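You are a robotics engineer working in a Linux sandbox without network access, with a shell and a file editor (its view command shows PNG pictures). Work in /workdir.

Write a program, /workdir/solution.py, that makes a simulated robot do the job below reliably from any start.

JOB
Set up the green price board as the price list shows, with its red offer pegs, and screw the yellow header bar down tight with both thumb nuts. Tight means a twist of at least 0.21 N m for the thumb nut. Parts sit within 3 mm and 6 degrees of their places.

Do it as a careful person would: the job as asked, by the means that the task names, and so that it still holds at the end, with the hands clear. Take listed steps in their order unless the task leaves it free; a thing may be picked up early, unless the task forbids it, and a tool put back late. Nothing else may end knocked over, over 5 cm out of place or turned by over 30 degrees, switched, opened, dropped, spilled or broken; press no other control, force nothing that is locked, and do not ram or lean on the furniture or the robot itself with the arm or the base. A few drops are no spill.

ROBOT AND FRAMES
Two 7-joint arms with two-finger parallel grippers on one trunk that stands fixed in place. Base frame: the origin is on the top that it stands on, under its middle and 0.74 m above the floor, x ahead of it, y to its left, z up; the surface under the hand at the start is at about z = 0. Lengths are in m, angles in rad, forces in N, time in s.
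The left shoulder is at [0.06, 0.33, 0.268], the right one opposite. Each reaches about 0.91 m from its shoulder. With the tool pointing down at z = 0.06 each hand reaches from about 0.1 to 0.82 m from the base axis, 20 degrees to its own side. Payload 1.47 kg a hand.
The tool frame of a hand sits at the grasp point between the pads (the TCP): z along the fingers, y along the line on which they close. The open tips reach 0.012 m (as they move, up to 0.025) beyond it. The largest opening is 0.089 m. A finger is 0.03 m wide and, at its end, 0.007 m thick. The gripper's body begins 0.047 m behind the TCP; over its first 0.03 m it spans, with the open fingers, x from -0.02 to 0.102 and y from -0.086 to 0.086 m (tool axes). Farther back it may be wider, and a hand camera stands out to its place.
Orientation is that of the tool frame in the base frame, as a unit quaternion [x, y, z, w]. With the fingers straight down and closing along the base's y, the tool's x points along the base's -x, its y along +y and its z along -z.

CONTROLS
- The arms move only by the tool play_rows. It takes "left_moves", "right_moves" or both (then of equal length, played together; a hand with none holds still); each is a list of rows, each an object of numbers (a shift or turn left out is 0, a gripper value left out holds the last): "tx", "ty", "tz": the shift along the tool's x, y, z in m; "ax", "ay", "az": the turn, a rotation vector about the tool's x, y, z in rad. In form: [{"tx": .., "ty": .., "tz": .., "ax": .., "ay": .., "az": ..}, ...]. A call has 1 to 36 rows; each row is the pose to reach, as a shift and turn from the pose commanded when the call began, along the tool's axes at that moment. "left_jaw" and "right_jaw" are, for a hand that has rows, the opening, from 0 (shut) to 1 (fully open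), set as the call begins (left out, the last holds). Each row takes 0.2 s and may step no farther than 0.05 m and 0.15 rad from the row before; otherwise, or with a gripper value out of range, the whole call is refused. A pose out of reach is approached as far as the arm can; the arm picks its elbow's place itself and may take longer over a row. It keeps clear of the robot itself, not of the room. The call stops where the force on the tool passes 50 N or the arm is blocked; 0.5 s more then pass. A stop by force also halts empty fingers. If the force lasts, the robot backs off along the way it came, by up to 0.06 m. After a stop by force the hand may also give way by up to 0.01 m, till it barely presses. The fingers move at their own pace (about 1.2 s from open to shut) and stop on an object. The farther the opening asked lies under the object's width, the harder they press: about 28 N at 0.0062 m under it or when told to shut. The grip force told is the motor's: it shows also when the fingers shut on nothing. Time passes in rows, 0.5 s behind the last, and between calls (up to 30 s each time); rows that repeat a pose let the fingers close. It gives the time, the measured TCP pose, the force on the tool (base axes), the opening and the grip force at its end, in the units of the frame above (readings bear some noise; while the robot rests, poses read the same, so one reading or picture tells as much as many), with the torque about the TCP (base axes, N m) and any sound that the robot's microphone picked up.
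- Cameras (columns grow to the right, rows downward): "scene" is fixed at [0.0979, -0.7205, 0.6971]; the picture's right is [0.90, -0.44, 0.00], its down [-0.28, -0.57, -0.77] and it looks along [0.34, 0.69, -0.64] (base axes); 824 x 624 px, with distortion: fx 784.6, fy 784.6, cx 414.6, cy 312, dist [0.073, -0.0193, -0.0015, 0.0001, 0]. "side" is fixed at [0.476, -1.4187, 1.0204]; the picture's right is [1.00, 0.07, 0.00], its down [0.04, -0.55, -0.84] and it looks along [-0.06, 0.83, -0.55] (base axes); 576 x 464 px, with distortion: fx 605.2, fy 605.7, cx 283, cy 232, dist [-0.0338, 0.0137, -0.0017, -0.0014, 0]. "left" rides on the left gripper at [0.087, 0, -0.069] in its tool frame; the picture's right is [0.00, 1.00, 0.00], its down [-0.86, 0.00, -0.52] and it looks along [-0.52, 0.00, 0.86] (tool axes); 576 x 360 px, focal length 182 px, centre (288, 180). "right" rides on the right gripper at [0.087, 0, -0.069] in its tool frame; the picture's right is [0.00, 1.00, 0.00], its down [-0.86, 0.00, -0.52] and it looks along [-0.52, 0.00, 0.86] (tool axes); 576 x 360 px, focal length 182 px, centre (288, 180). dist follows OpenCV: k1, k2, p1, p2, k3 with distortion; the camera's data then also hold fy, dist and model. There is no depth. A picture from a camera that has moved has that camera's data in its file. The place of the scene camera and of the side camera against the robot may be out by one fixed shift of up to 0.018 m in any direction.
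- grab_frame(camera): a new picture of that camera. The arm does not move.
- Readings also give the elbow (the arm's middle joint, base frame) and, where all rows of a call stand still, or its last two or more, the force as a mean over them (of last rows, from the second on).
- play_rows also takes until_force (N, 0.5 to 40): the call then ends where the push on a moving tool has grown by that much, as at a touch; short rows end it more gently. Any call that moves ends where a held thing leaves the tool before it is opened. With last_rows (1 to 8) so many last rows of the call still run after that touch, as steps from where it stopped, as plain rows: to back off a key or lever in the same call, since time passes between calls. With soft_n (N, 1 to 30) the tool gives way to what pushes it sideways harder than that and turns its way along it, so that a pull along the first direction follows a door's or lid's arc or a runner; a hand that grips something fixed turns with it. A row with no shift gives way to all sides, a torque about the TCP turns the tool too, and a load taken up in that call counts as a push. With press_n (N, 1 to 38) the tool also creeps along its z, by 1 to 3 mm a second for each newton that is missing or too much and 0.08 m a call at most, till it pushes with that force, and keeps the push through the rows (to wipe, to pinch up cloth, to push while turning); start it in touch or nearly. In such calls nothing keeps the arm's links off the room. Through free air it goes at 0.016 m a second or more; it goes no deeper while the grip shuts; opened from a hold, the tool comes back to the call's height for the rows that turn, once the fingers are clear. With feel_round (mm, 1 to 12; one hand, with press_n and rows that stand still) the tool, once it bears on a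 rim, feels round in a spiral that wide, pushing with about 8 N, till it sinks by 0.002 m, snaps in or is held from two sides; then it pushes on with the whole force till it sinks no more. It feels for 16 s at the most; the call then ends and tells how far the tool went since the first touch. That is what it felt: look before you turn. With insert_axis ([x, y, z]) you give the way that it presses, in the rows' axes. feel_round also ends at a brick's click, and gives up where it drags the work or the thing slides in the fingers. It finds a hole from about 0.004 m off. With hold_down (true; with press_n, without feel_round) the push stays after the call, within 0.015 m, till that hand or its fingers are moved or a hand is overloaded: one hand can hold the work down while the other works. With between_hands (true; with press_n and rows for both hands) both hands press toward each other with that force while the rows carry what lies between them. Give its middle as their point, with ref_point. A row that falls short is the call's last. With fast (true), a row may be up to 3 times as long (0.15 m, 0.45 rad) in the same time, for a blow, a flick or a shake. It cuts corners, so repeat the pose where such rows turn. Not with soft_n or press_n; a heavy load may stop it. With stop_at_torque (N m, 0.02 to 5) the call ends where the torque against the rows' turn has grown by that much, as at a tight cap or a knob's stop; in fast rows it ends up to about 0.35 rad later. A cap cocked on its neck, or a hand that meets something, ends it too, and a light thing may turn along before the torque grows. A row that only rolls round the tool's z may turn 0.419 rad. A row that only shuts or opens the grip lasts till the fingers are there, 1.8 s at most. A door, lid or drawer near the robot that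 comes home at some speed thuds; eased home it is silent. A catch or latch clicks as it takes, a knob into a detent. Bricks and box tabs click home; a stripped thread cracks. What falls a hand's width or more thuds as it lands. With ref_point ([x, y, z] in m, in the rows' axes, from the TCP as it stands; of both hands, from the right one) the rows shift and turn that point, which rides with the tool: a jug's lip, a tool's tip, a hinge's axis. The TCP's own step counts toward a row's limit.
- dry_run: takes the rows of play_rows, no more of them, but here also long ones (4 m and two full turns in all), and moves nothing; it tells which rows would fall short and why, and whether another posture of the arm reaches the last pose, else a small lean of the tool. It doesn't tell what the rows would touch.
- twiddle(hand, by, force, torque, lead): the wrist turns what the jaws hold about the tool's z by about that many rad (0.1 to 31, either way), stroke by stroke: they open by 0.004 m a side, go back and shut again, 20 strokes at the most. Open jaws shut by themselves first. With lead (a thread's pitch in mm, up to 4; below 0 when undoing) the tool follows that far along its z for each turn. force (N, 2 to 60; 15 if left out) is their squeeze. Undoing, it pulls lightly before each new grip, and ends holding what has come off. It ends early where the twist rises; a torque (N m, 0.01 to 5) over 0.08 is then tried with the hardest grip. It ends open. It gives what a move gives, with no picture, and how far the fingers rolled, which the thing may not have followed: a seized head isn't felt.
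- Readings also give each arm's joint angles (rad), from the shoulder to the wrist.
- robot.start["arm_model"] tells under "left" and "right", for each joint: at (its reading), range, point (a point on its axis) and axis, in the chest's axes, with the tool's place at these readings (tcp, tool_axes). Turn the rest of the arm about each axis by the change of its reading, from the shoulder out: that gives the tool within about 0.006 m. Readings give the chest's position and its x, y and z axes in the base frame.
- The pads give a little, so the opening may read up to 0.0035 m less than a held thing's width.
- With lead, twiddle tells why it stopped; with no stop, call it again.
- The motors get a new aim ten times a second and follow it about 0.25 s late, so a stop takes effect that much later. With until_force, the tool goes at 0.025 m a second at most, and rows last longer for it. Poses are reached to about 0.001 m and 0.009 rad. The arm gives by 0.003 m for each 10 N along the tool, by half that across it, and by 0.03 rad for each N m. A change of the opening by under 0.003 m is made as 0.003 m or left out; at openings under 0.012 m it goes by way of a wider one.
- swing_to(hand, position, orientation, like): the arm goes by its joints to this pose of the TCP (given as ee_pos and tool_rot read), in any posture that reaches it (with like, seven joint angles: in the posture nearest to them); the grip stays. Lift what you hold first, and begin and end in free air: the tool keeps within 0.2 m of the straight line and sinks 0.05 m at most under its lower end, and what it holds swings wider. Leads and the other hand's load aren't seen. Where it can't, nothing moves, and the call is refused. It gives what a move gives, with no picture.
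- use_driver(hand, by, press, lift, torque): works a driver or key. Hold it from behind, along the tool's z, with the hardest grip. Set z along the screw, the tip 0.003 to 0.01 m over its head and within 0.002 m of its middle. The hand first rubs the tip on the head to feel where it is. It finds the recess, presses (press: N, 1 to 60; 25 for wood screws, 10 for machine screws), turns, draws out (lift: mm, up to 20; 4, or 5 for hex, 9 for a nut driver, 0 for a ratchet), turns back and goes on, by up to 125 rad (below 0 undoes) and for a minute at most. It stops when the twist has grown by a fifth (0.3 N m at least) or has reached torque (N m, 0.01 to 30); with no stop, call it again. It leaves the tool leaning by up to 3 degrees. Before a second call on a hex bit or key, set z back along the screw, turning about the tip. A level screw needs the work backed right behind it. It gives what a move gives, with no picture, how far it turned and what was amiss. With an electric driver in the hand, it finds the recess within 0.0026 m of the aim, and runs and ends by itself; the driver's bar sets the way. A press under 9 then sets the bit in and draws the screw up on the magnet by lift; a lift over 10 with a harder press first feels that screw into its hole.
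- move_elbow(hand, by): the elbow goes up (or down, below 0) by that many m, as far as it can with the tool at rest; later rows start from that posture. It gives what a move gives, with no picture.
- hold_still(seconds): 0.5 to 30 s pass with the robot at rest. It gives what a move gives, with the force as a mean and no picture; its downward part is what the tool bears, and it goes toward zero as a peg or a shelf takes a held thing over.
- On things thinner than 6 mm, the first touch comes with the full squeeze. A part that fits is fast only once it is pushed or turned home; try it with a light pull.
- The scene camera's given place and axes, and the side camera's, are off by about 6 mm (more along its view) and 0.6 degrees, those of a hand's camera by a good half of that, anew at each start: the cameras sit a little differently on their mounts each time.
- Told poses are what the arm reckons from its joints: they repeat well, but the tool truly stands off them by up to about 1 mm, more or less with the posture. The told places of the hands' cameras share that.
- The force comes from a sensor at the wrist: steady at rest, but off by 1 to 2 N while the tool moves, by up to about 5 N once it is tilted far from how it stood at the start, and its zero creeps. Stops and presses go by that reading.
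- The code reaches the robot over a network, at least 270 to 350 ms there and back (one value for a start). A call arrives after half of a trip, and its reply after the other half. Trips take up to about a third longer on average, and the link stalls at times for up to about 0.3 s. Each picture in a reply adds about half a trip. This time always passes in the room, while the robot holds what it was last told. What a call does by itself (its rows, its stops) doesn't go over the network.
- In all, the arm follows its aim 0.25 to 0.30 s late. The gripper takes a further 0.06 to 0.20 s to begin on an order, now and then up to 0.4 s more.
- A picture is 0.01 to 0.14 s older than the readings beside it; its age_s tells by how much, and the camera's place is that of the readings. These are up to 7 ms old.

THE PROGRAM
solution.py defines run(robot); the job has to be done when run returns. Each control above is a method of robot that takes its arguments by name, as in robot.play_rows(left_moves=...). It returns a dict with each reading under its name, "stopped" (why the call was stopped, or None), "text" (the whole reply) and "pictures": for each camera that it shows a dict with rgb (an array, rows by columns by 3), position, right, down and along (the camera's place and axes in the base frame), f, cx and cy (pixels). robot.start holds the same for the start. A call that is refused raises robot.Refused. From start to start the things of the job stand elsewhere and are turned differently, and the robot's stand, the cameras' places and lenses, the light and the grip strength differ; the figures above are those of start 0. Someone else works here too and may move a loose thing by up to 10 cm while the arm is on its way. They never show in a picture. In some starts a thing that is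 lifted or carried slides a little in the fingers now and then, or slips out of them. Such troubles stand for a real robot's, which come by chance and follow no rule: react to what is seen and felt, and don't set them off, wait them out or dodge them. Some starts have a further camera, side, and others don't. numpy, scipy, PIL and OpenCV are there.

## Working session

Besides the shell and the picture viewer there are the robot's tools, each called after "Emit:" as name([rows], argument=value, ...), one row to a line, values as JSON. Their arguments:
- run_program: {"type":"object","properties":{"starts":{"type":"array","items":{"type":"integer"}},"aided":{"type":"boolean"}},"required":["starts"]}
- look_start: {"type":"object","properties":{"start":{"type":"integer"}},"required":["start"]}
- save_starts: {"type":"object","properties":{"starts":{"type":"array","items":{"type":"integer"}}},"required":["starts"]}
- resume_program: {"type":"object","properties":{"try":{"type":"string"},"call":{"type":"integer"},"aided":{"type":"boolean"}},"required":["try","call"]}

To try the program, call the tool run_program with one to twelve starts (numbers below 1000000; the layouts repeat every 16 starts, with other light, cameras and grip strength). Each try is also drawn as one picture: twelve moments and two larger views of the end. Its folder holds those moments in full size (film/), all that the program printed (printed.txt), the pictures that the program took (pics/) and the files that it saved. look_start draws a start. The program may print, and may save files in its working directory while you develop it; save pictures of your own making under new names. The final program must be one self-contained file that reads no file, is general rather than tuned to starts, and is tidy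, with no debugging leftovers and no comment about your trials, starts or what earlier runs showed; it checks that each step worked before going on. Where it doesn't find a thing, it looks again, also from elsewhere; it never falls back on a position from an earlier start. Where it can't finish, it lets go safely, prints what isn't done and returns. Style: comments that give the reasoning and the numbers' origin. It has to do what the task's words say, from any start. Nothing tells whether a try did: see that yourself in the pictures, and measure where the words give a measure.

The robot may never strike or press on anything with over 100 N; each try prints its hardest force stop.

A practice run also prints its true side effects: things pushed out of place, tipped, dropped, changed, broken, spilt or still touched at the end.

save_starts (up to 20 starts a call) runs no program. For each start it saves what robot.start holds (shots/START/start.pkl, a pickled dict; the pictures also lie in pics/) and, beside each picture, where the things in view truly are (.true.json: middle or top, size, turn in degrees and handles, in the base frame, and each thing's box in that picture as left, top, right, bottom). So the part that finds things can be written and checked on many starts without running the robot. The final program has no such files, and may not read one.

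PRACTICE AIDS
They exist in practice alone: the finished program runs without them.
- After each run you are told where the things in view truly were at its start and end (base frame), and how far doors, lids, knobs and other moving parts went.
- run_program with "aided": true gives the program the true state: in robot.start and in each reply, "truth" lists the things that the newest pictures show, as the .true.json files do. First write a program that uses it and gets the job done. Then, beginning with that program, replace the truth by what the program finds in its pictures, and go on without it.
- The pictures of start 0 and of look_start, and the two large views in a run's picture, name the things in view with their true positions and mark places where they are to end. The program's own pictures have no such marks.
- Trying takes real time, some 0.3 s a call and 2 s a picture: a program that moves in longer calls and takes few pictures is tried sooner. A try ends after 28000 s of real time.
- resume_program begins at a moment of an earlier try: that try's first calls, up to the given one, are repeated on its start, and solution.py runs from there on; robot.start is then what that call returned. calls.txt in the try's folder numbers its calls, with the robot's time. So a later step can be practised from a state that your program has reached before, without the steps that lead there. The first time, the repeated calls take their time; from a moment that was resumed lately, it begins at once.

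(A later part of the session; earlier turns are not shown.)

```bash
cd /workdir && cat src/35_prints.py src/40_find.py src/45_fallen.py
```

```text
# --------------------------------------------------------------------------------------
# Telling the parts apart. The prints were traced from close pictures, 1.25 mm to a character.
# --------------------------------------------------------------------------------------

PRINTS = {
    tuple("01234"): """
|            |            |            |            |            |
|   .+++.    |      ++.   |   ..++..   |   ..++..   |    ++++++  |
|  +######.  |     +##+   |  .######.  |  ++####+.  |    +#####  |
| .#######+  |   .+###+   | .+#######. | .#######+  |   .######  |
| +###++###. |  .#####+   | .###++###+ | +###++###. |   +######  |
| +##+  ###+ |  .#+###+   | +##+  +##+ | +##.  +##. |   +#++###  |
| ###+  +##+ |  .. ###+   | +##+  +##+ | .++.  +##. |   ##+.###  |
| ###+  +##+ |     ###+   | +##+  +##+ |      .+##. |  .##..###  |
| ###+  +##+ |     ###+   | .++.  +##+ |     .+##+. |  +## .###  |
| ###.  +##+ |     ###+   |      .###. |     +###.  |  +#+ .###  |
| ###.  +##+ |     ###+   |      +##+  |     +###.  | .##+ .###  |
| ###.  +##+ |     ###+   |     .###.  |     .+##+  | .##. .###  |
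| ###.  +##+ |     ###+   |    .+##+   |      .+##. | +##  .###  |
| +##+  +##+ |     ###+   |    +##+    | ...   +##. | +#+  .###  |
| +##+  +##+ |     ###+   |   +###.    | +#+.  +##. |.###..+###+ |
| +##+  +##+ |     ###+   |  .###.     |.+##.  +##. |.########## |
| +##+  ###+ |     ###+   |  +##+      | +##. .+##. |.########## |
| +###++###. |     ###+   | .###++..+. | +##+++###. |.++++++###+ |
| .#######+  |     ###+   | +########+ | .#######+  |      .###  |
|  +#####+.  |     ###+   | +########+ |  +#####+.  |      .###  |
|   ..++.    |     ++++   | .++++++++. |   ..++.    |      .+++  |
|            |            |            |            |            |""",
    tuple("56789"): """
|            |            |            |            |            |
| .++++++++. |   ......   | .......... |   ..++..   |    ....    |
| +########. |  .#####+.  | +########+ |  .+####+.  |  .+####+.  |
| +########. |  +######+. | +########+ |  +######+  |  +######+. |
| +##+.....  | .##+..+##. | .+++++###+ | .###++###. | .###++###. |
| .##+       | +##+  +##. |      .###. | .##+  +##. | .##+  +##+ |
| .##+       | +##.  .... |      +##+  | .##+  +##. | +##+  .##+ |
| .###+##+.  | +##+       |     .###+  | .##+..+##. | +##+  .##+ |
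| .#######+  | +##+       |     +###.  | .+##++##+. | +##+  +##+ |
| .###++###. | +##+++++.  |     +##+   |  .######.  | +##+  +##+ |
| .##+  +##+ | +#######+. |    .###.   |  .######.  | .###++###+ |
|  ..   +##+ | +###++###. |    +##+    |  +##++##+  | .+#######+ |
|       +##+ | +##+  +##+ |   .+##+    | .##+..+##. |  .+++++##+ |
| ...   +##+ | +##+  +##+ |   .###.    | .##+  +##. |       +##+ |
| +##.  +##+ | +##.  +##+ |   +###     | .##+  +##. |       +##+ |
| +##.  +##+ | +##.  +##+ |   +##+     | .##+  +##. | ....  .##+ |
| +##+  +##+ | +##+  +##. |  .###.     | .##+..+##. | .##+  +##+ |
| +###++###. | .###++###. |  .###.     | .###++###. | .##+..+##. |
| .#######+  | .+######+  |  +###.     |  +######+  | .+######+  |
|  +#####+.  |  .+####+.  |  +###      |  .+####+.  |  .+#####.  |
|   ..++.    |    ....    |  ++++      |    .++.    |   ......   |
|            |            |            |            |            |""",
    ("pine", "softener", "drink mix"): """
|     ..+..  .. ..   .  ....+.     |                                      |                                        |
|     +#++## +# +#.  #. #+++..     |                                      |                                        |
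|     ++  .# +# +##  #. #.         |                                      |  .    .                                |
|     ++  +# +# ++++ #. #+...      | ...  .+.  ..............    ... .... | +#+#..#++# # #+ +.#..#.  .#. #+.+ #..+ |
|     +####. +# +. # #. #++++      |+#+#.+#+#++#+++###+##+++#+.++##+.+#+#.| +. .#.+  #.# ##.+.++#.   .#+ #+.+ .#+  |
|     ++     +# +. ++#. #.         |+#+..#. +#+#.  .#. #+..+##.++#...+..++| ++  #.###. # +.++.+##.   .+++++.+  #+  |
|     +#     +# ++  ##. #+....     | .+#+#. .#+##+ .#. #++.++++#+#++.+### | ++ ++.+ +. # # +#.+..#   ..+#.+.# +++. |
|     .+     .+ ..  .+. .++++.     |++.#.#+.#+++   .#  #+..++.##+#...+..+.| +##+ .+  + + +  +.+. .+  ...+ ..+..  + |
|                                  | ++.  ++. ..    .  ++++.. ...+++..  ..|                                        |
|                                  |                                      |                                        |
|                                  |                                      |                                        |
|                               .. |               +.   ..                |           ++#.+##.++#.                 |
| +###+ .###  +##+              +. |              .#+   #.                |             + # ++# .+  .#+#           |
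| #.    #. #. #. #.    . .. ..  +. |               ++   +.                |            +. # ++# .+  +. #           |
| #++.  #  ++.#  ++    #++#++#. +. |               ++   +.                |            #  #.++#.+.  +..#           |
| ++.#+ #  ++.#  ++    #  #. ++ ++ |              .##.  ##++              |           .+  .#+ .#+    ++#           |
|    .# #  ++.#  +.    #  #. ++ +. |                      .               |                         .+++           |
| +. +# #. #. #. #.    #  #. ++ ++ |                                      |                          ..            |
| +###. .##+  +##+     #  #. ++ ++ |                                      |                                        |
|                                  |                                      |                                        |""",
    ("bar",): """
|                                                                                          |
| .+++++  .+++  .+++..   +.+.  +. .++.++  .++.      ..+..  ..+... ...  ...    ....   ...   |
| +#####.+####+ .#####. .####..##..#+.#+ .####.     +####. +####+ .#+ .+##+. .###+  +###+  |
| +####+.##++##..#++##+ .####. +#..#+ ++ +#++#+     ++++#+ .+++++..#+ ++++#+ .++++ .+++++. |
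|   +#.  ##..##..#+ +#+ .#++#. +#++#. ++ +#. ##.    ++..++..#. +#..#+ ++  ++ .+.   .+. ++. |
|  .##+  ##..##..#+ +#+ .#++#+ .##++. ++ +#+        +#. ++..#. +#..#. ++. ++ ++.   .++.    |
|   ##+ .##..##..#+ +#+ +#++#+ .+##+     .##+       +#..#+..+++++ .#. ++. .. .++..  +#+    |
|   ##+ .##..##..#+ +#+ +#+.#+  +##+      +##+      +#++#+ +++++. .#. ++.    .++#+  .+#+.  |
|   ##+ .##..##..#+ +#+ +#..#+  +##.       .##+     +#+##. +#+.++ .#. ++.    .++++   .+++  |
|  .##+ .##..##..#+ +#+ +#..#+  +##.     .. +##.    +#.    +#. ++ .#. ++. ++ .+.    . .++. |
|  .##+  ##..##..## +#+ +#++##. .##.     ##. ##.    +#.    +#+ ++ .#..++. ++ .+.   .#. ++. |
|  .##+  ##..##..#+ +#+.+#####. .##      +#. ##.    +#.    +#+ ++ .#..++. ++ .+.   .+. .+. |
|  .##+  ###### .#####+.##..##. .##      +#++#+     +#.    +#+ ++ .#+ ++++++ .++++..+++++. |
|  .##+  .####+ .#####..##  +#. .##.     .####+     +#.    +#+ +#..#+ .+##+. .#+++. ++##+  |
|   .+.   ....  .....  ...  ...  ..        ...      ..     ... ..  ..   ..   .....    .    |
|                                                                                          |"""}

PRINT_CELL = 1.25 * MM


class Lettering:
    """The prints that one shape can bear, on the face whose pose in the shape's frame is given."""

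    def __init__(self, face, columns, rows, labels, least):
        self.face, self.window, self.labels, self.least = face, (rows, columns), list(labels) * 2, least
        inks = {}
        for names, text in PRINTS.items():
            lines = [row.split("|")[1:-1] for row in text.strip().split("\n")]
            for name, art in zip(names, zip(*lines)):
                inks[name] = np.float32([[" .+#".index(mark) for mark in row] for row in art])
        papers = []
        # Each print is kept sharp and blurred; else a far 9 or 0 would look most like an 8.
        for blur, label in itertools.product((0.8, 1.6), labels):
            margins = [((size - part) // 2,) * 2 for size, part in zip(self.window, inks[label].shape)]
            papers.append(-cv2.GaussianBlur(np.pad(inks[label], margins), (0, 0), blur))
        self.papers = self.patterns(np.array(papers))

    def patterns(self, patches):
        patches = patches.reshape(-1, np.prod(self.window))
        return unit(patches - patches.mean(1, keepdims=True))

    def compare(self, view, mask, face, slack=1, scale=1.0):
        """The best matching print within slack cells of a face: correlation, label and shift."""
        rows, columns = (np.arange(size + 2 * slack) - (size - 1) / 2 - slack for size in self.window)
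        cell = PRINT_CELL * scale
        uv = view.project(place(face, grid(-rows, columns, [0.0])[:, :, 0][..., [1, 0, 2]] * cell))
        patch, seen = pixels(view.smooth(cell, face[:3, 3]), uv), pixels(mask, uv, 0) > 0
        if seen.mean() < 0.7 or unit(view.eye - face[:3, 3]) @ face[:3, 2] < 0.3:
            return 0.0, None, np.zeros(3)
        patch[~seen] = np.median(patch[seen])
        windows = np.lib.stride_tricks.sliding_window_view(patch, self.window)
        scores = self.patterns(windows) @ self.papers.T
        best, label = np.unravel_index(scores.argmax(), scores.shape)
        down, right = np.array(divmod(best, 2 * slack + 1)) - slack
        return scores.max(), self.labels[label], np.array([right, -down, 0]) * cell


# The last number is the least correlation that counts: between those of true and of chance matches.
LETTERING = {NUMBER: Lettering(SLOPE, 18, 24, "0123456789", 0.88),
             NAME: Lettering(SLOPE, 42, 24, ("pine", "softener", "drink mix"), 0.74),
             BAR: Lettering(frame((0, 0, 12 * MM)), 96, 20, ["bar"], 0.78)}


def freedom_of(shape):
    """How an upright part may move in a fit: a round one has no heading."""
    return ON_TABLE if shape in LETTERING else ON_TABLE[:5] + FIXED[5:]


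def guess_block(view, mask, shape, point):
    """Turn a block about a spot of print until its face matches: correlation and pose."""
    lettering, pose = LETTERING[shape], flat(*point[:2])
    for yaws, slack in ((np.radians(np.arange(0, 360, 15)), 4), (np.radians([-8, -4, 0, 4, 8]), 1)):
        trials = [pose @ flat(0, 0, 0, yaw) for yaw in yaws]
        matches = [lettering.compare(view, mask, trial @ SLOPE, slack) for trial in trials]
        best = np.argmax([match[0] for match in matches])
        score, _, shift = matches[best]
        pose = trials[best] @ frame(shift)
    return score, pose


def hue_contrast(view, mask, shape, pose):
    """For a peg or a nut: the redness or yellowness of its top, and how much less lies round it."""
    hue, radius = view.red if shape is PEG else view.yellow, shape.size[0] / 2 / MM
    top = place(pose, circle(0, 0, shape.size[2] / MM, radius - 3.5) * MM)
    middle = view.project(top).mean(0)
    outline = view.project(place(pose, shape.points[shape.showing(place(inv(pose), view.eye), True)]))
    around = middle + (outline - middle) * 1.15 + 2 * unit(outline - middle)
    if view.sample(mask, top, 0).mean() < 0.7:
        return 0.0, 0.0
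    # Glare may bleach the top, but then not the side.
    inside = max(np.median(view.sample(hue, top)), np.percentile(pixels(hue, middle + (outline - middle) * 0.8), 70))
    return inside, inside - np.percentile(pixels(hue, around), 65)


def examine(view, mask, shape, pose):
    """Fit a shape near a pose and see what it is. None if it is not there."""
    if shape in LETTERING:
        found = fit([view], [mask], shape, pose, freedom_of(shape), (3, 2, 1.2))
        match, label, _ = LETTERING[shape].compare(view, mask, found.pose @ LETTERING[shape].face)
        good = match > LETTERING[shape].least and match + found.support > 1.45
    else:
        found = fit([view], [mask], shape, pose, freedom_of(shape), (5, 3, 2, 1.2))
        label = "peg" if shape is PEG else "nut"
        inside, match = hue_contrast(view, mask, shape, found.pose)
        good = inside > 0.3 and match > 0.15 and found.support > 0.65 and match + found.support > 1.08
    if DEBUG: DEBUG(view, shape, label, found, match, good)  #DBG
    if good:
        return Thing(label, shape, found.pose, match + found.support, length(view.eye - found.pose[:3, 3]))


def spots(view, mask):
    """Where a picture has print, red discs and holes in yellow, seen as from above."""
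    cell = 1.5 * MM
    points = grid(*[view.eye[k] + np.arange(-0.33, 0.33, cell) for k in (0, 1)], [0.02])[:, :, 0]
    usable = view.sample(mask, points, 0) * (length(points - view.eye) < min(0.45, 2 * view.eye[2]))
    grey, red, yellow = (view.sample(image, points) for image in (view.grey, view.red, view.yellow))

    def peaks(image, least, height):
        rays = points[(image == ndimage.maximum_filter(image, 13)) & (image * usable > least)] - view.eye
        return view.eye + rays * (height - view.eye[2]) / rays[:, 2:]

    paper = cv2.morphologyEx(grey, cv2.MORPH_CLOSE, np.ones((6, 6), np.uint8))
    ink = np.clip((paper - grey) / (paper + 20) - 0.1, 0, 1) * usable
    ring = np.uint8(np.abs(length(grid(*[np.arange(-7, 8) * cell] * 2)) - 8.5 * MM) < 1.2 * MM)
    holes = ((1 - cv2.GaussianBlur(grey, (0, 0), 1.2) / (cv2.erode(grey, ring) + 1))
             * (cv2.erode(yellow, ring) > 0.2))
    return (peaks(cv2.GaussianBlur(ink, (0, 0), 4.5), 0.015, 26 * MM),
            peaks(cv2.GaussianBlur(red, (0, 0), 4), 0.3, 18 * MM), peaks(holes, 0.12, 14 * MM))


def find_parts(view, known, blockers, board):
    """The parts that stand on the table in a picture; known ones are looked for where they were."""
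    mask = view.open_pixels(blockers)
    prints, reds, holes = spots(view, mask * view.open_pixels([board]))
    guesses = [(thing.shape, thing.pose) for thing in known]
    for point in prints:
        for shape in (NUMBER, NAME):
            score, pose = guess_block(view, mask, shape, point)
            guesses += [(shape, pose)] * int(score > LETTERING[shape].least - 0.12)
    guesses += [(PEG, flat(*point[:2])) for point in reds] + [(NUT, flat(*point[:2])) for point in holes]
    guesses += [(BAR, flat(*(a + b)[:2] / 2, 0, np.arctan2(*(b - a)[1::-1])))
                for a, b in itertools.permutations(holes, 2) if abs(length(b - a) - 0.16) < 0.008]
    things = []
    found = filter(None, (examine(view, mask, shape, pose) for shape, pose in guesses))
    for thing in sorted(found, key=lambda each: -each.score):
        if not any(thing.overlaps(other) for other in things):
            things.append(thing)
    return things


def read_list(views, sheet):
    """What the list shows: (label, x, y in mm on the board) for each block and peg; None if unclear."""
    masks, wanted = [view.open_pixels() for view in views], []
    for list_y, y in zip(LIST_ROWS, ROWS):
        for shape, list_x, x in zip((NAME, NUMBER, NUMBER, NUMBER), (LIST_NAME_X,) + LIST_DIGIT_X, (NAME_X,) + DIGIT_X):
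            # A tile is 41.5 mm high and a block's face 32.3 mm, and the print is scaled alike.
            face = sheet @ frame((list_x * MM, list_y * MM, 0))
            score, label, _ = max((LETTERING[shape].compare(view, mask, face, 2, 41.5 / 32.3)
                                   for view, mask in zip(views, masks)), key=lambda match: match[0])
            if score < 0.6:
                return None
            wanted.append((label, x, y))
        dot = place(sheet, circle(LIST_PEG_X, list_y, 0, 6) * MM)
        reds = [np.median(view.sample(view.red, dot)) for view, mask in zip(views, masks)
                if view.sample(mask, dot, 0).all()]
        if not reds:
            return None
        wanted += [("peg", PEG_X, y)] * int(np.median(reds) > 0.25)
    return wanted


# --------------------------------------------------------------------------------------
# Finding a part that has fallen, and may lie any way round and on top of others
# --------------------------------------------------------------------------------------

# log(red / green) and log(green / blue), less those of the table; for vivid things, their paler spots.
TINTS = {"table": (0, 0), "board": (-0.6, -0.09), "number": (-0.19, -0.2), "pine": (-0.14, 0.03),
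         "softener": (0, -0.5), "drink mix": (0.2, 0.5), "peg": (0.7, -0.08), "nut": (0.05, 1.0), "bar": (0.05, 1.0)}
LOOK_ALIKES = ({"nut", "bar", "drink mix"}, {"bar", "peg"})  # brass in the shade, and red print
SURE = 0.7  # true poses get 0.7 to 0.95 of their edges matched, and chance ones up to 0.65


def evidence(view, room, label):
    """1 where a picture has a part's colour, -1 where it has another, 0 where known things interfere."""
    def kind(name):
        return name if name in TINTS else "number"

    alike = {kind(label)}.union(*(group for group in LOOK_ALIKES if label in group))
    tints = view.tint - room.table_tint(view)
    misses = {name: length(tints - tint) for name, tint in TINTS.items()}
    others = np.min([miss for name, miss in misses.items() if name not in alike], 0)
    signs = np.clip((others - misses[kind(label)]) / 0.06, -1, 1).astype(np.float32)
    signs[(view.grey < 25) & (signs < 0) & (view.green < 0)] = 0  # too dark to have a colour
    signs = cv2.morphologyEx(signs, cv2.MORPH_CLOSE, np.ones((4, 4), np.uint8))
    for thing in room.parts():
        covered = np.zeros(signs.shape, np.uint8)
        view.paint(covered, place(thing.pose, thing.shape.points))
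        covered = cv2.dilate(covered, np.ones((3, 3), np.uint8)) > 0
        signs[covered] = np.maximum(signs[covered], 0) * (kind(thing.label) not in alike)
    return signs * view.open_pixels([sheet_box(room.sheet)])


def likely_poses(shape, filled, point, count=10):
    """Unlike poses near a point that keep a shape within the space that the pictures allow."""
    chance, cell = np.random.default_rng(0), 2 * MM
    steps = np.arange(-1, 1, cell / (shape.size[0] + 0.02)) * (shape.size[0] + 0.02)
    heights = np.arange(-0.01, 0.1, cell)
    volume = ndimage.gaussian_filter(filled(grid(point[0] + steps, point[1] + steps, heights)), 0.8)
    origin = np.array([point[0] + steps[0], point[1] + steps[0], heights[0]])
    probes = shape.points[chance.permutation(len(shape.points))[:60]] - shape.middle
    probes -= MM * np.sign(probes)

    def merit(turns, middles):
        cells = (probes @ turns.as_matrix().transpose(0, 2, 1) + middles[:, None] - origin) / cell
        values = ndimage.map_coordinates(volume, np.moveaxis(cells, 2, 0), order=0, cval=-1)
        # Of two poses that fit alike, the lower one is the likelier.
        return values.mean(1) - 3 * middles[:, 2]

    turns = Rotation.from_quat(chance.normal(size=(20000, 4)))
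    middles = point + chance.normal(size=(20000, 3)) * (0.2 * shape.size[0], 0.2 * shape.size[0], 4 * MM)
    best = np.argsort(-merit(turns, middles))[:120]
    turns, middles = turns[best], middles[best]
    for spread in np.geomspace(4 * MM, 0.7 * MM, 8):
        parents = np.repeat(np.arange(120), 40)
        nudges = chance.normal(size=(len(parents), 6)) * spread * (np.arange(len(parents)) % 40 > 0)[:, None]
        turns = turns[parents] * Rotation.from_rotvec(nudges[:, 3:] / (length(shape.size) - shape.size) / 1.2)
        middles = middles[parents] + nudges[:, :3]
        merits = merit(turns, middles).reshape(120, 40)
        best = np.arange(120) * 40 + merits.argmax(1)
        turns, middles = turns[best], middles[best]
    poses, axes = [], slice(0 if shape in LETTERING else 2, 3)
    for k in np.argsort(-merits.max(1)):
        pose = frame(middles[k], turns[k].as_rotvec()) @ frame(-shape.middle)
        if len(poses) < count and all(np.abs(pose - other)[:3, axes].max() > 0.3 for other in poses):
            poses.append(pose)
    return poses


def rival_poses(shape, pose, floors):
    """Poses that take up nearly the same space as a given one: turned over, or come to rest."""
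    turns = Rotation.create_group("O" if shape is NUMBER else "D4" if shape is NAME else "D2", "X")
    poses = [pose @ frame(shape.middle, turn) @ frame(-shape.middle) for turn in turns.as_rotvec()]
    x, y, _ = place(pose, shape.middle)
    level = pose[:3, np.abs(pose[2, :3]).argmin()]
    for floor, rest in itertools.product(floors, rests(shape)):
        count = 4 if shape in LETTERING else 1 if abs(rest[2, 2]) > 0.9 else 8
        yaws = np.arctan2(level[1], level[0]) + np.arange(count) * 2 * np.pi / count
        poses += [flat(x, y, floor, yaw) @ rest for yaw in yaws]
    return poses


def best_pose(views, masks, lost, filled, fits):
    """Of several fits, the one that explains most: edges, colour and print."""
    shape, most = lost.shape, max(each.count for each in fits) + 1

    def merit(match):
        inner = place(match.pose, shape.middle + 0.9 * (shape.points - shape.middle))
        # Where nothing else tells, a part is the way up that it was.
        total = ((match.support - 0.4) * match.count / most + 0.3 * filled(inner).mean()
                 + 0.03 * match.pose[:3, 2] @ lost.pose[:3, 2])
        if shape in LETTERING:
            prints = [LETTERING[shape].compare(view, mask, match.pose @ LETTERING[shape].face, 2)
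                      for view, mask in zip(views, masks)]
            scores = [score * (label == lost.label) for score, label, _ in prints if label]
            total += 0.4 * (max(scores) - 0.5) if scores else 0
        return total

    return max(sorted(fits, key=lambda each: -each.support)[:20], key=merit)


def find_fallen(views, room, lost):
    """The best match for a lost part within 25 cm of where it was; its score is its edges' support.

    Colour tells which space it may take up in all pictures at once, and edges tell the rest.
    """
    shape, maps = lost.shape, [evidence(view, room, lost.label) for view in views]
    masks = [view.open_pixels([sheet_box(room.sheet)]) for view in views]
    # The board counts as solid up to the floors of its pockets.
    solids = [Box(room.board, BOARD.size / 2 * (1, 1, 0) + UP * POCKET_FLOOR)] + [each.box() for each in room.parts()]

    def filled(points):
        signs = np.array([view.sample(signs, points, 0) for view, signs in zip(views, maps)])
        share = (signs.sum(0) + np.minimum(signs, 0).sum(0)) / np.maximum(np.abs(signs).sum(0), 3)
        share, hopeful = np.where(points[..., 2] < -MM, -1, np.maximum(share, -1)), share > -1
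        for box in solids:
            share[hopeful] = np.where(distance_to(box, points[hopeful]) < -3 * MM, -1, share[hopeful])
        return share

    def settle(poses):
        return [fit(views, masks, shape, pose, ANY_WAY, (4, 3, 2, 1.2)) for pose in poses]

    steps, (x, y, _) = np.arange(-0.25, 0.25, 4 * MM), lost.middle()
    points = grid(x + steps, y + steps, np.arange(2 * MM, 0.075, 4 * MM))
    bulk = ndimage.gaussian_filter(np.maximum(filled(points), 0), 1.6, mode="constant")
    peaks = (bulk == ndimage.maximum_filter(bulk, 9 if shape is not BAR else 41)) & (bulk > 0.15)
    points, bulk = points[peaks], bulk[peaks]
    # Near places come first, and those where something tall stood before come last.
    bulk *= np.exp(-length(points - (x, y, 0)) / 0.2) / (1 + 2 * (room.height_at(points) > 0.08))
    best = Thing(lost.label, shape, lost.pose)
    for peak in points[np.argsort(-bulk)[:4]]:
        floors = (POCKET_FLOOR, BOARD_TOP) if distance_to(room.board_box(), peak * (1, 1, 0)) < 0 else (0,)
        fits = settle(likely_poses(shape, filled, peak))
        for _ in range(2):
            match = best_pose(views, masks, lost, filled, fits)
            fits += settle(rival_poses(shape, match.pose, floors))
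            if gap(match.pose, best_pose(views, masks, lost, filled, fits).pose)[0] < 2 * MM:
                break
        match = best_pose(views, masks, lost, filled, fits)
        if match.support > best.score and filled(place(match.pose, shape.middle[None]))[0] > -0.5:
            best = Thing(lost.label, shape, squared(shape, match.pose), match.support)
        if best.score > SURE:
            break
    return best


def squared(shape, pose):
    """A pose rid of small errors if it stands on the table; a round part's with its y axis level."""
    if Thing(None, shape, pose).stands():
        return flat(*place(pose, shape.middle)[:2], 0, yaw_of(pose) * (shape in LETTERING))
    if shape in LETTERING:
        return pose
    axis = pose[:3, 2]
    level = unit(np.cross(UP, axis + (1e-6, 0, 0)))
    return from_axes(pose[:3, 3], [np.cross(level, axis), level, axis])


def in_place(views, room, thing):
    """Whether the upper face of a part on the board shows within 2.6 mm of its place, and rightly printed."""
    lid, masks = LIDS[thing.shape], [room.mask_for(view, thing) for view in views]
    freedom = ANY_WAY if thing.shape in LETTERING else ANY_WAY[:3] + FIXED[3:]
    found = fit(views, masks, lid, thing.pose, freedom, (4, 3, 2, 1.2))
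    miss = length(place(found.pose, lid.points) - place(thing.pose, lid.points)).max()
    score, label = 0, None
    if thing.shape in LETTERING:
        lettering = LETTERING[thing.shape]
        score, label, _ = max((lettering.compare(view, mask, found.pose @ lettering.face, 2)
                               for view, mask in zip(views, masks)), key=lambda match: match[0])
    log("  check", thing.label, "s%.2f n%d d%.1f" % (found.support, found.count, miss * 1000), label, "%.2f" % score)  #DBG
    return found.support > 0.55 and miss < 2.6 * MM and (label == thing.label or score < 0.88)
```

```bash
cd /workdir && cat src/50_arm.py src/60_room.py
```

```text
# --------------------------------------------------------------------------------------
# The arms
# --------------------------------------------------------------------------------------

class Arm:
    """One arm: its kinematics, the room that it takes up, and its moves."""

    def __init__(self, robot, side):
        self.robot, self.side, self.reading = robot, side, robot.start
        model = robot.start["arm_model"][side]
        chest = from_axes(robot.start["chest position"], robot.start["chest axes"])
        self.zero, self.limits = np.array(model["at"]), np.array(model["range"])
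        self.points = place(chest, model["point"])
        self.axes = unit(np.array(model["axis"]) @ chest[:3, :3].T)
        self.tool = chest @ from_axes(model["tcp"], model["tool_axes"])
        self.base = self.points[0, :2]
        self.sign = np.sign(self.base[1])
        self.aim = self.measured()
        self.resting = self.joints()  # its posture while the other arm works
        self.held = None              # the part between its fingers, in the tool's frame
        self.least_opening = 0.0      # below this, the fingers have lost that part
        self.trail = []               # the ways that it has come since it last rested
        camera = robot.start["pictures"][side]
        self.mount = inv(self.aim) @ from_axes(camera["position"], [camera[way] for way in ("right", "down", "along")])

    def read(self, name):
        return self.reading[f"{self.side}_{name}"]

    def measured(self):
        return frame(self.read("ee_pos"), Rotation.from_quat(self.read("tool_rot")).as_rotvec())

    def joints(self):
        return np.array(self.read("joint angles"))

    def forward(self, angles):
        """Tool poses, joint points and joint axes for rows of joint angles."""
        moved = np.tile(np.eye(4), (len(angles), 1, 1))
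        points, axes = [], []
        for point, axis, angle in zip(self.points, self.axes, (angles - self.zero).T):
            points.append(moved[:, :3, :3] @ point + moved[:, :3, 3])
            axes.append(moved[:, :3, :3] @ axis)
            joint = np.tile(np.eye(4), (len(angles), 1, 1))
            joint[:, :3, :3] = Rotation.from_rotvec(angle[:, None] * axis).as_matrix()
            joint[:, :3, 3] = point - joint[:, :3, :3] @ point
            moved = moved @ joint
        return moved @ self.tool, np.stack(points, 1), np.stack(axes, 1)

    def roll_sense(self):
        """1 if a roll about the tool's z winds the last joint up, else -1."""
        return np.sign(self.axes[6] @ self.tool[:3, 2])

    def bearing(self, poses):
        offset = poses[..., :2, 3] - self.base
        return np.arctan2(offset[..., 1], offset[..., 0])

    def inverse(self, poses):
        """Joint angles with the elbow right above the arm's line, and their room to the limits."""
        angles = np.tile([0.0, 0.1, 0.0, 2.1, 0.0, 1.0, 0.0], (len(poses), 1))
        angles[:, 0] = self.axes[0, 2] * wrap(self.bearing(poses)
                                              - self.bearing(self.forward(angles[:1])[0]))
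        tools, _, axes = self.forward(angles)
        roll = np.arctan2(-poses[:, 0, 1], poses[:, 1, 1]) - np.arctan2(-tools[:, 0, 1], tools[:, 1, 1])
        angles[:, 6] = np.sign(axes[:, 6, 2]) * roll
        free = [0, 1, 3, 4, 5, 6]
        for _ in range(25):
            tools, points, axes = self.forward(angles)
            turn = turn_of(poses[:, :3, :3] @ tools[:, :3, :3].transpose(0, 2, 1))
            error = np.hstack([poses[:, :3, 3] - tools[:, :3, 3], 0.3 * turn])
            if length(error).max() < 0.5 * MM:
                break
            rates = np.concatenate([np.cross(axes, tools[:, None, :3, 3] - points), 0.3 * axes], 2)[:, free]
            step = np.linalg.solve(rates @ rates.transpose(0, 2, 1) + 1e-4 * np.eye(6),
                                   rates @ error[..., None])[..., 0]
            angles[:, free] += step / np.maximum(1, np.abs(step).max(1, keepdims=True) / 0.4)
        angles[:, 6] = wrap(angles[:, 6])
        spare = np.minimum(angles - self.limits[:, 0], self.limits[:, 1] - angles)
        # Near the end of its last joint the arm swings its elbow aside, so that one keeps more.
        spare[:, 6] -= 0.15
        return angles, np.where(length(error) < MM, spare.min(1), -1.0)

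    def balls(self, angles):
        """Balls (centres, radii) round the upper arm, forearm, wrist and gripper body.

        The motor housings stand out to one side of the shoulder and the elbow; both sides
        are covered, since the two arms are not built as mirror images.
        """
        tools, points, axes = self.forward(angles)
        shoulder, elbow, wrist, flange = points[:, 0], points[:, 3], points[:, 4], points[:, 6]
        down = tools[:, :3, 2]
        centres = [shoulder + side * 0.07 * axes[:, 1] for side in (-1, 1)]
        centres += [shoulder + t * (elbow - shoulder) for t in (0.35, 0.65)]
        centres += [elbow + side * 0.06 * axes[:, 3] for side in (-1, 1)]
        centres += [elbow + t * (wrist - elbow) for t in (0.25, 0.5, 0.75)]
        centres += [wrist + side * 0.04 * axes[:, 5] for side in (-1, 1)]
        centres += [flange + reach * down for reach in (-0.097, -0.05, 0.0, 0.04)]
        radii = [0.055] * 2 + [0.07] * 2 + [0.055] * 2 + [0.075, 0.06, 0.05] + [0.048] * 2 + [0.05] * 4
        return np.stack(centres, 1), np.array(radii)

    def sweep(self, start, roll, goal):
        """Poses from start to goal, round the arm's own column, turning the way the wrist can.

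        roll is the last joint's angle at the start.
        """
        ends = []
        for pose in (start, goal):
            yaw = yaw_of(pose)
            ends.append([length(pose[:2, 3] - self.base), self.bearing(pose), pose[2, 3], yaw,
                         *turn_of(inv(tool_pose(0, 0, 0, yaw)) @ pose)])
        first, change = np.array(ends[0]), np.diff(ends, axis=0)[0]
        angles, _ = self.inverse(goal[None])
        rough = change[1] + np.sign(self.forward(angles)[2][0, 6, 2]) * (angles[0, 6] - roll)
        change[3] = rough + wrap(change[3] - rough)
        way = length([change[0], change[1] * max(ends[0][0], ends[1][0]), change[2]])
        count = int(max(way / 0.035, (abs(change[3]) + length(change[4:])) / 0.14)) + 1
        poses = []
        for t in np.arange(1, count + 1) / count:
            radius, bearing, z, yaw, *lean = first + t * change
            x, y = self.base + radius * np.array([np.cos(bearing), np.sin(bearing)])
            poses.append(tool_pose(x, y, z, yaw) @ frame(turn=lean))
        return np.array(poses)

    def rows(self, poses):
        steps = inv(self.aim) @ poses
        turns = turn_of(steps)
        # Past half a turn a rotation vector flips, and the robot would go the other way round.
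        for before, turn in zip(turns, turns[1:]):
            if length(turn - before) > np.pi:
                turn -= 2 * np.pi * unit(turn)
        return [dict(zip(("tx", "ty", "tz", "ax", "ay", "az"), map(float, row)))
                for row in np.hstack([steps[:, :3, 3], turns])]

    def play(self, rows, goal, opening=None, **options):
        """Play rows that end at goal, and keep track of the pose that is then commanded."""
        if opening is not None:
            options[f"{self.side}_jaw"] = min(1.0, opening / FULL_OPENING)
        try:
            self.reading = self.robot.play_rows(**{f"{self.side}_moves": rows}, **options)
        except self.robot.Refused as refusal:
            raise Trouble(f"a move was refused: {refusal}")
        # The tool goes in steps of about 1 mm and 0.009 rad, so a smaller miss is half chance;
        # a larger one means that the commanded pose itself is no longer the goal.
        miss = inv(goal) @ self.measured()
        shift, turn = miss[:3, 3], turn_of(miss)
        self.aim = goal @ frame(np.where(np.abs(shift) > MM, shift, shift / 2),
                                np.where(np.abs(turn) > 0.009, turn, turn / 2))
        if self.reading["stopped"] and "force on the tool changed" not in self.reading["stopped"]: log("  stopped", self.reading["stopped"][:150])  #DBG
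        if self.held and (self.read("opening") < self.least_opening or "left the tool" in str(self.reading["stopped"])):
            fallen, self.held = self.held.carried(self.measured()), None
            raise Slipped(fallen)
        return length(shift) < 4 * MM and length(turn) < 0.04

    def follow(self, poses, **options):
        """Go through the poses and settle; False where the tool was stopped or fell short."""
        poses = np.concatenate([poses, poses[-1:]])
        for part in np.array_split(poses, -(-len(poses) // 20)):
            if not self.play(self.rows(part), part[-1], **options) or self.reading["stopped"]:
                return False
        return True

    def move(self, goal, step=0.02, **options):
        return self.follow(line(self.aim, goal, step), **options)

    def stay(self, rows=1, **options):
        return self.play([{"tx": 0.0}] * rows, self.aim, **options)

    def roll(self, angle, step=0.4, **options):
        """Turn about the tool's own z; rows that do nothing else may be 0.419 rad long."""
        count = int(abs(angle) / step) + 1
        for part in np.array_split(np.full(count, angle / count), -(-count // 36)):
            rows = [{"az": float(turn)} for turn in part.cumsum()]
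            self.play(rows, self.aim @ flat(0, 0, 0, part.sum()), **options)
            if self.reading["stopped"]:
                return False
        return True

    def set_opening(self, opening):
        self.stay(opening=opening)
        return self.read("opening")

    def look(self):
        picture = self.robot.grab_frame(camera=self.side)["pictures"][self.side]
        return View(picture, self.measured(), self.read("opening"), self.mount)

    def can_follow(self, poses):
        """Ask the robot itself, which knows its own body, whether it reaches all the poses."""
        picked = poses[np.linspace(0, len(poses) - 1, min(len(poses), 20)).round().astype(int)]
        try:
            reply = self.robot.dry_run(**{f"{self.side}_moves": self.rows(picked)})
        except self.robot.Refused:
            return False
        if "fall short" in reply["text"]: log("  dry run", reply["text"][:300])  #DBG
        return "fall short" not in reply["text"]

    def raise_elbow(self):
        """The collision model has the elbow right above the arm's line, its highest place."""
        nominal = self.forward(self.inverse(self.aim[None])[0])[1][0, 3]
        astray = length(nominal - self.forward(self.joints()[None])[1][0, 3]) > 0.04
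        if astray:
            self.reading = self.robot.move_elbow(hand=self.side, by=0.3)
        return astray


# --------------------------------------------------------------------------------------
# What stands where, and which moves keep clear of it
# --------------------------------------------------------------------------------------

# The trunk's post, its plate and its mast, each as the two ends of an axis and a radius.
TRUNK = [((0, 0, 0), (0, 0, 0.06), 0.045), ((-0.09, 0, 0.105), (0.05, 0, 0.105), 0.03),
         ((0, 0, 0.11), (-0.13, 0, 0.7), 0.03)]


def distance_to_rod(a, b, radius, points):
    a, b = np.array(a), np.array(b)
    along = np.clip((points - a) @ (b - a) / ((b - a) @ (b - a)), 0, 1)
    return length(points - a - along[..., None] * (b - a)) - radius


class Room:
    """The price list, the board, the parts, and a map of how high anything else may stand."""

    CELL = 0.012

    def __init__(self, arms):
        self.arms, self.sheet, self.board = arms, None, None
        self.loose = []    # parts that lie about, in the base frame
        self.mounted = []  # parts that are in place, in the board's frame
        self.lost = []     # parts that are no longer where they were, at their last known poses
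        self.voxels = grid(np.arange(-0.1, 0.95, self.CELL), np.arange(-0.85, 0.85, self.CELL),
                           np.arange(0.045, 0.3, 0.025))
        self.free = np.zeros(self.voxels.shape[:3], bool)
        self.heights = np.zeros(self.voxels.shape[:2])
        self.bare = np.zeros(self.voxels.shape[:2], bool)

    def parts(self):
        """All known parts and the studs, in the base frame."""
        studs = [Thing("stud", STUD, flat(x * MM, y * MM, BOARD_TOP)) for x, y in STUDS]
        return self.loose + [each.carried(self.board) for each in studs + self.mounted]

    def board_box(self):
        return Thing("board", BOARD, self.board).box()

    def blockers(self):
        """What may hide the table and the parts that stand on it."""
        return [sheet_box(self.sheet)] + [each.box() for each in self.parts() if not each.stands()]

    def mask_for(self, view, thing):
        """The pixels in which nothing that is nearer to the camera hides a thing."""
        distance = length(thing.middle() - view.eye) - 0.01
        nearer = [each.box() for each in self.parts() if length(each.middle() - view.eye) < distance]
        return view.open_pixels([sheet_box(self.sheet)] + nearer)

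    def lookup(self, chart, points):
        cells = np.round((points[..., :2] - self.voxels[0, 0, 0, :2]) / self.CELL).astype(int)
        cells = np.clip(cells, 0, np.array(chart.shape) - 1)
        return chart[cells[..., 0], cells[..., 1]]

    def height_at(self, points):
        return self.lookup(self.heights, points)

    def table_tint(self, view):
        """The table's colour, as it is round the board and where it was seen bare."""
        rings = place(self.board, np.vstack([circle(0, 0, 0, radius, 60) for radius in (0.16, 0.2, 0.25)]))
        points = np.vstack([rings, self.voxels[self.bare, 0][::7] * (1, 1, 0)])
        points = points[view.sample(view.open_pixels([sheet_box(self.sheet), self.board_box()]), points, 0) > 0]
        return np.median(view.sample(view.tint, points), 0) if len(points) > 30 else np.full(2, np.inf)

    def carve(self, view):
        """Air is free wherever a picture shows bare table, or the board, behind it."""
        mask = view.open_pixels([sheet_box(self.sheet)])
        # The table's tint varies by about 0.1 under shadows and glare; white and grey lie 0.2 off.
        tints = cv2.GaussianBlur(view.tint, (0, 0), 0.9) - self.table_tint(view)
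        bare = np.uint8((np.abs(tints) < (0.12, 0.16)).all(2))
        floor = self.voxels[:, :, 0] * (1, 1, 0)
        self.bare |= (view.sample(bare * mask, floor, 0) > 0) & (length(floor - view.eye) < 0.45)
        view.paint(bare, hull_of(self.board_box()))
        bare = cv2.erode(bare * mask, np.ones((4, 4), np.uint8))
        self.free |= (view.sample(bare, self.voxels, 0) > 0) & (self.voxels[..., 2] < view.eye[2] - 0.02)
        # Things stand on the table, so each column is taken up to its lowest free level.
        lowest = self.free.argmax(2)
        heights = np.where(self.free.any(2), self.voxels[0, 0, lowest, 2] * (lowest > 0), 0.29)
        self.heights = ndimage.maximum_filter(heights, 3)

    def confirm(self, views, thing):
        """Fit a loose part where it is thought to be; False only if the pictures show it gone."""
        masks = [self.mask_for(view, thing) for view in views]
        freedom = freedom_of(thing.shape) if abs(thing.pose[2, 2]) > 0.99 else ON_TABLE
        found = fit(views, masks, thing.shape, thing.pose, freedom, (3, 2, 1.2))
        distance = min(length(thing.middle() - view.eye) for view in views)
        if found.count > 30 and found.support > 0.65 and distance < thing.seen_from:
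            thing.pose, thing.seen_from = found.pose, distance
        if found.count > 30 and found.support < 0.65: log("  confirm", thing.label, "%.2f" % found.support, found.count, xyz(thing.pose))  #DBG
        return found.count < 30 or found.support > 0.45

    def note(self, view):
        """Bring the loose parts up to date with a picture."""
        self.carve(view)
        mask = view.open_pixels(self.blockers())
        seen = [thing for thing in self.loose if length(thing.middle() - view.eye) < 0.45
                and view.sample(mask, thing.middle(), 0) and thing.stands()]
        found = find_parts(view, seen, self.blockers(), self.board_box())
        for old in list(self.loose):
            distance = length(old.middle() - view.eye)
            same = [new for new in found if new.overlaps(old)]
            if same and (not old.stands() or old.seen_from < 0.8 * distance and gap(old.pose, same[0].pose)[0] < 8 * MM):
                found = [new for new in found if new not in same]
            elif same and same[0].label == old.label:
                old.pose, old.seen_from = same[0].pose, distance
                found.remove(same[0])
            elif same:
                self.loose.remove(old)
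            elif distance < 0.22 and not self.confirm([view], old):
                self.loose.remove(old)
                self.lost.append(old)
        for new in found:
            # A part that someone has moved turns up within 10 cm of where it was.
            known = [old for old in self.lost if old.label == new.label and gap(old.pose, new.pose)[0] < 0.13]
            self.lost = [old for old in self.lost if old not in known[:1]]
        self.loose += found

    def room_at(self, points):
        """How far the table is bare round points on it."""
        rooms = [self.lookup(ndimage.distance_transform_edt(self.bare) * self.CELL, points),
                 distance_to(sheet_box(self.sheet), points) - 0.05]
        return np.min(rooms + [distance_to(box, points) for box in self.boxes()], 0)

    def free_spots(self):
        """Places on the table with 4.5 cm of nothing round them, those between the arms first."""
        spots = self.voxels[self.bare, 0] * (1, 1, 0)
        spots = spots[self.room_at(spots) > 0.045]
        while len(spots):
            best = spots[length(spots - (0.33, 0, 0)).argmin()]
            yield best
            spots = spots[length(spots - best) > 0.1]

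    def boxes(self, ignore=None):
        return [self.board_box()] + [thing.box() for thing in self.parts() if thing is not ignore]

    def judge(self, arm, poses, opening, held=None, ignore=None):
        """Room to spare (below 0: not to be done) and the share of the hand that may meet clutter."""
        angles, spare = arm.inverse(poses)
        if spare.min() < 0.02:
            return -1.0, 1.0
        points = hand_points(opening)
        if held is not None:
            points = np.vstack([points, place(held.pose, held.shape.points[::4])])
        hand = points @ poses[:, :3, :3].transpose(0, 2, 1) + poses[:, None, :3, 3]
        balls, radii = arm.balls(angles)
        # The first six balls are the shoulder, the upper arm and the elbow.
        spots = np.concatenate([hand, balls[:, 6:]], 1)
        sizes = np.r_[np.zeros(len(points)), radii[6:]]
        rods = TRUNK + [((*each.base, 0), (*each.base, 0.27), 0.052) for each in self.arms]
        rooms = [(distance_to_rod(*rod, spots) - sizes).min() for rod in rods] + [hand[..., 2].min() - MM]
        other, = (each for each in self.arms if each is not arm)
        far, far_radii = other.balls(other.resting[None])
        rooms.append((length(balls[:, :, None] - far) - radii[:, None] - far_radii).min() - 0.03)
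        if self.sheet is not None:
            rooms.append((distance_to(sheet_box(self.sheet), spots) - sizes).min() - 0.006)
            rooms.append(self.sheet[0, 3] + WALL_BEHIND_LIST - (spots[..., 0] + sizes).max())
            low = hand[hand[..., 2] < 0.1]
            rooms += [distance_to(box, low).min(initial=1) - MM for box in self.boxes(ignore)]
        crowded = self.height_at(spots) > spots[..., 2] - sizes
        return min(rooms), crowded.mean(1).max()

    def routes(self, arm, goal):
        """Ways to a goal, the shorter first: straight, or by way of higher and freer poses."""
        def stops(pose):
            x, y = arm.base + 0.3 * unit(pose[:2, 3] - arm.base)
            return [[]] + [[lifted(pose, z - pose[2, 3])] for z in (0.17, 0.25, 0.34) if z > pose[2, 3] + 0.02] \
                + [[tool_pose(x, y, z, yaw_of(pose))] for z in (0.2, 0.34)]

        ways = [[arm.aim] + first + last + [goal] for first in stops(arm.aim) for last in stops(goal)]
        for way in sorted(ways, key=lambda poses: sum(gap(a, b)[0] + 0.01 for a, b in zip(poses, poses[1:]))):
            rolls = np.r_[arm.joints()[6], arm.inverse(np.array(way[1:]))[0][:, 6]]
            yield np.vstack([arm.sweep(a, roll, b) for a, roll, b in zip(way, rolls, way[1:])])

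    def clear_routes(self, arm, goal, opening):
        """The ways to a goal that touch nothing known: the uncrowded ones first, the others after."""
        room, allowed = self.judge(arm, goal[None], opening, arm.held)
        if room < 0:
            return
        # The way out of a tight place can be no better than that place.
        room, crowding = self.judge(arm, arm.aim[None], opening, arm.held)
        least, allowed = (min(0, room), max(allowed, crowding)) if room > -1 else (0, allowed)
        crowded = []
        for poses in self.routes(arm, goal):
            room, crowding = self.judge(arm, poses[min(1, len(poses) - 1):], opening, arm.held)
            if room >= least and crowding <= allowed:
                yield poses
            elif room >= least:
                crowded.append((crowding, poses))
        yield from (poses for _, poses in sorted(crowded, key=lambda each: each[0]))
```

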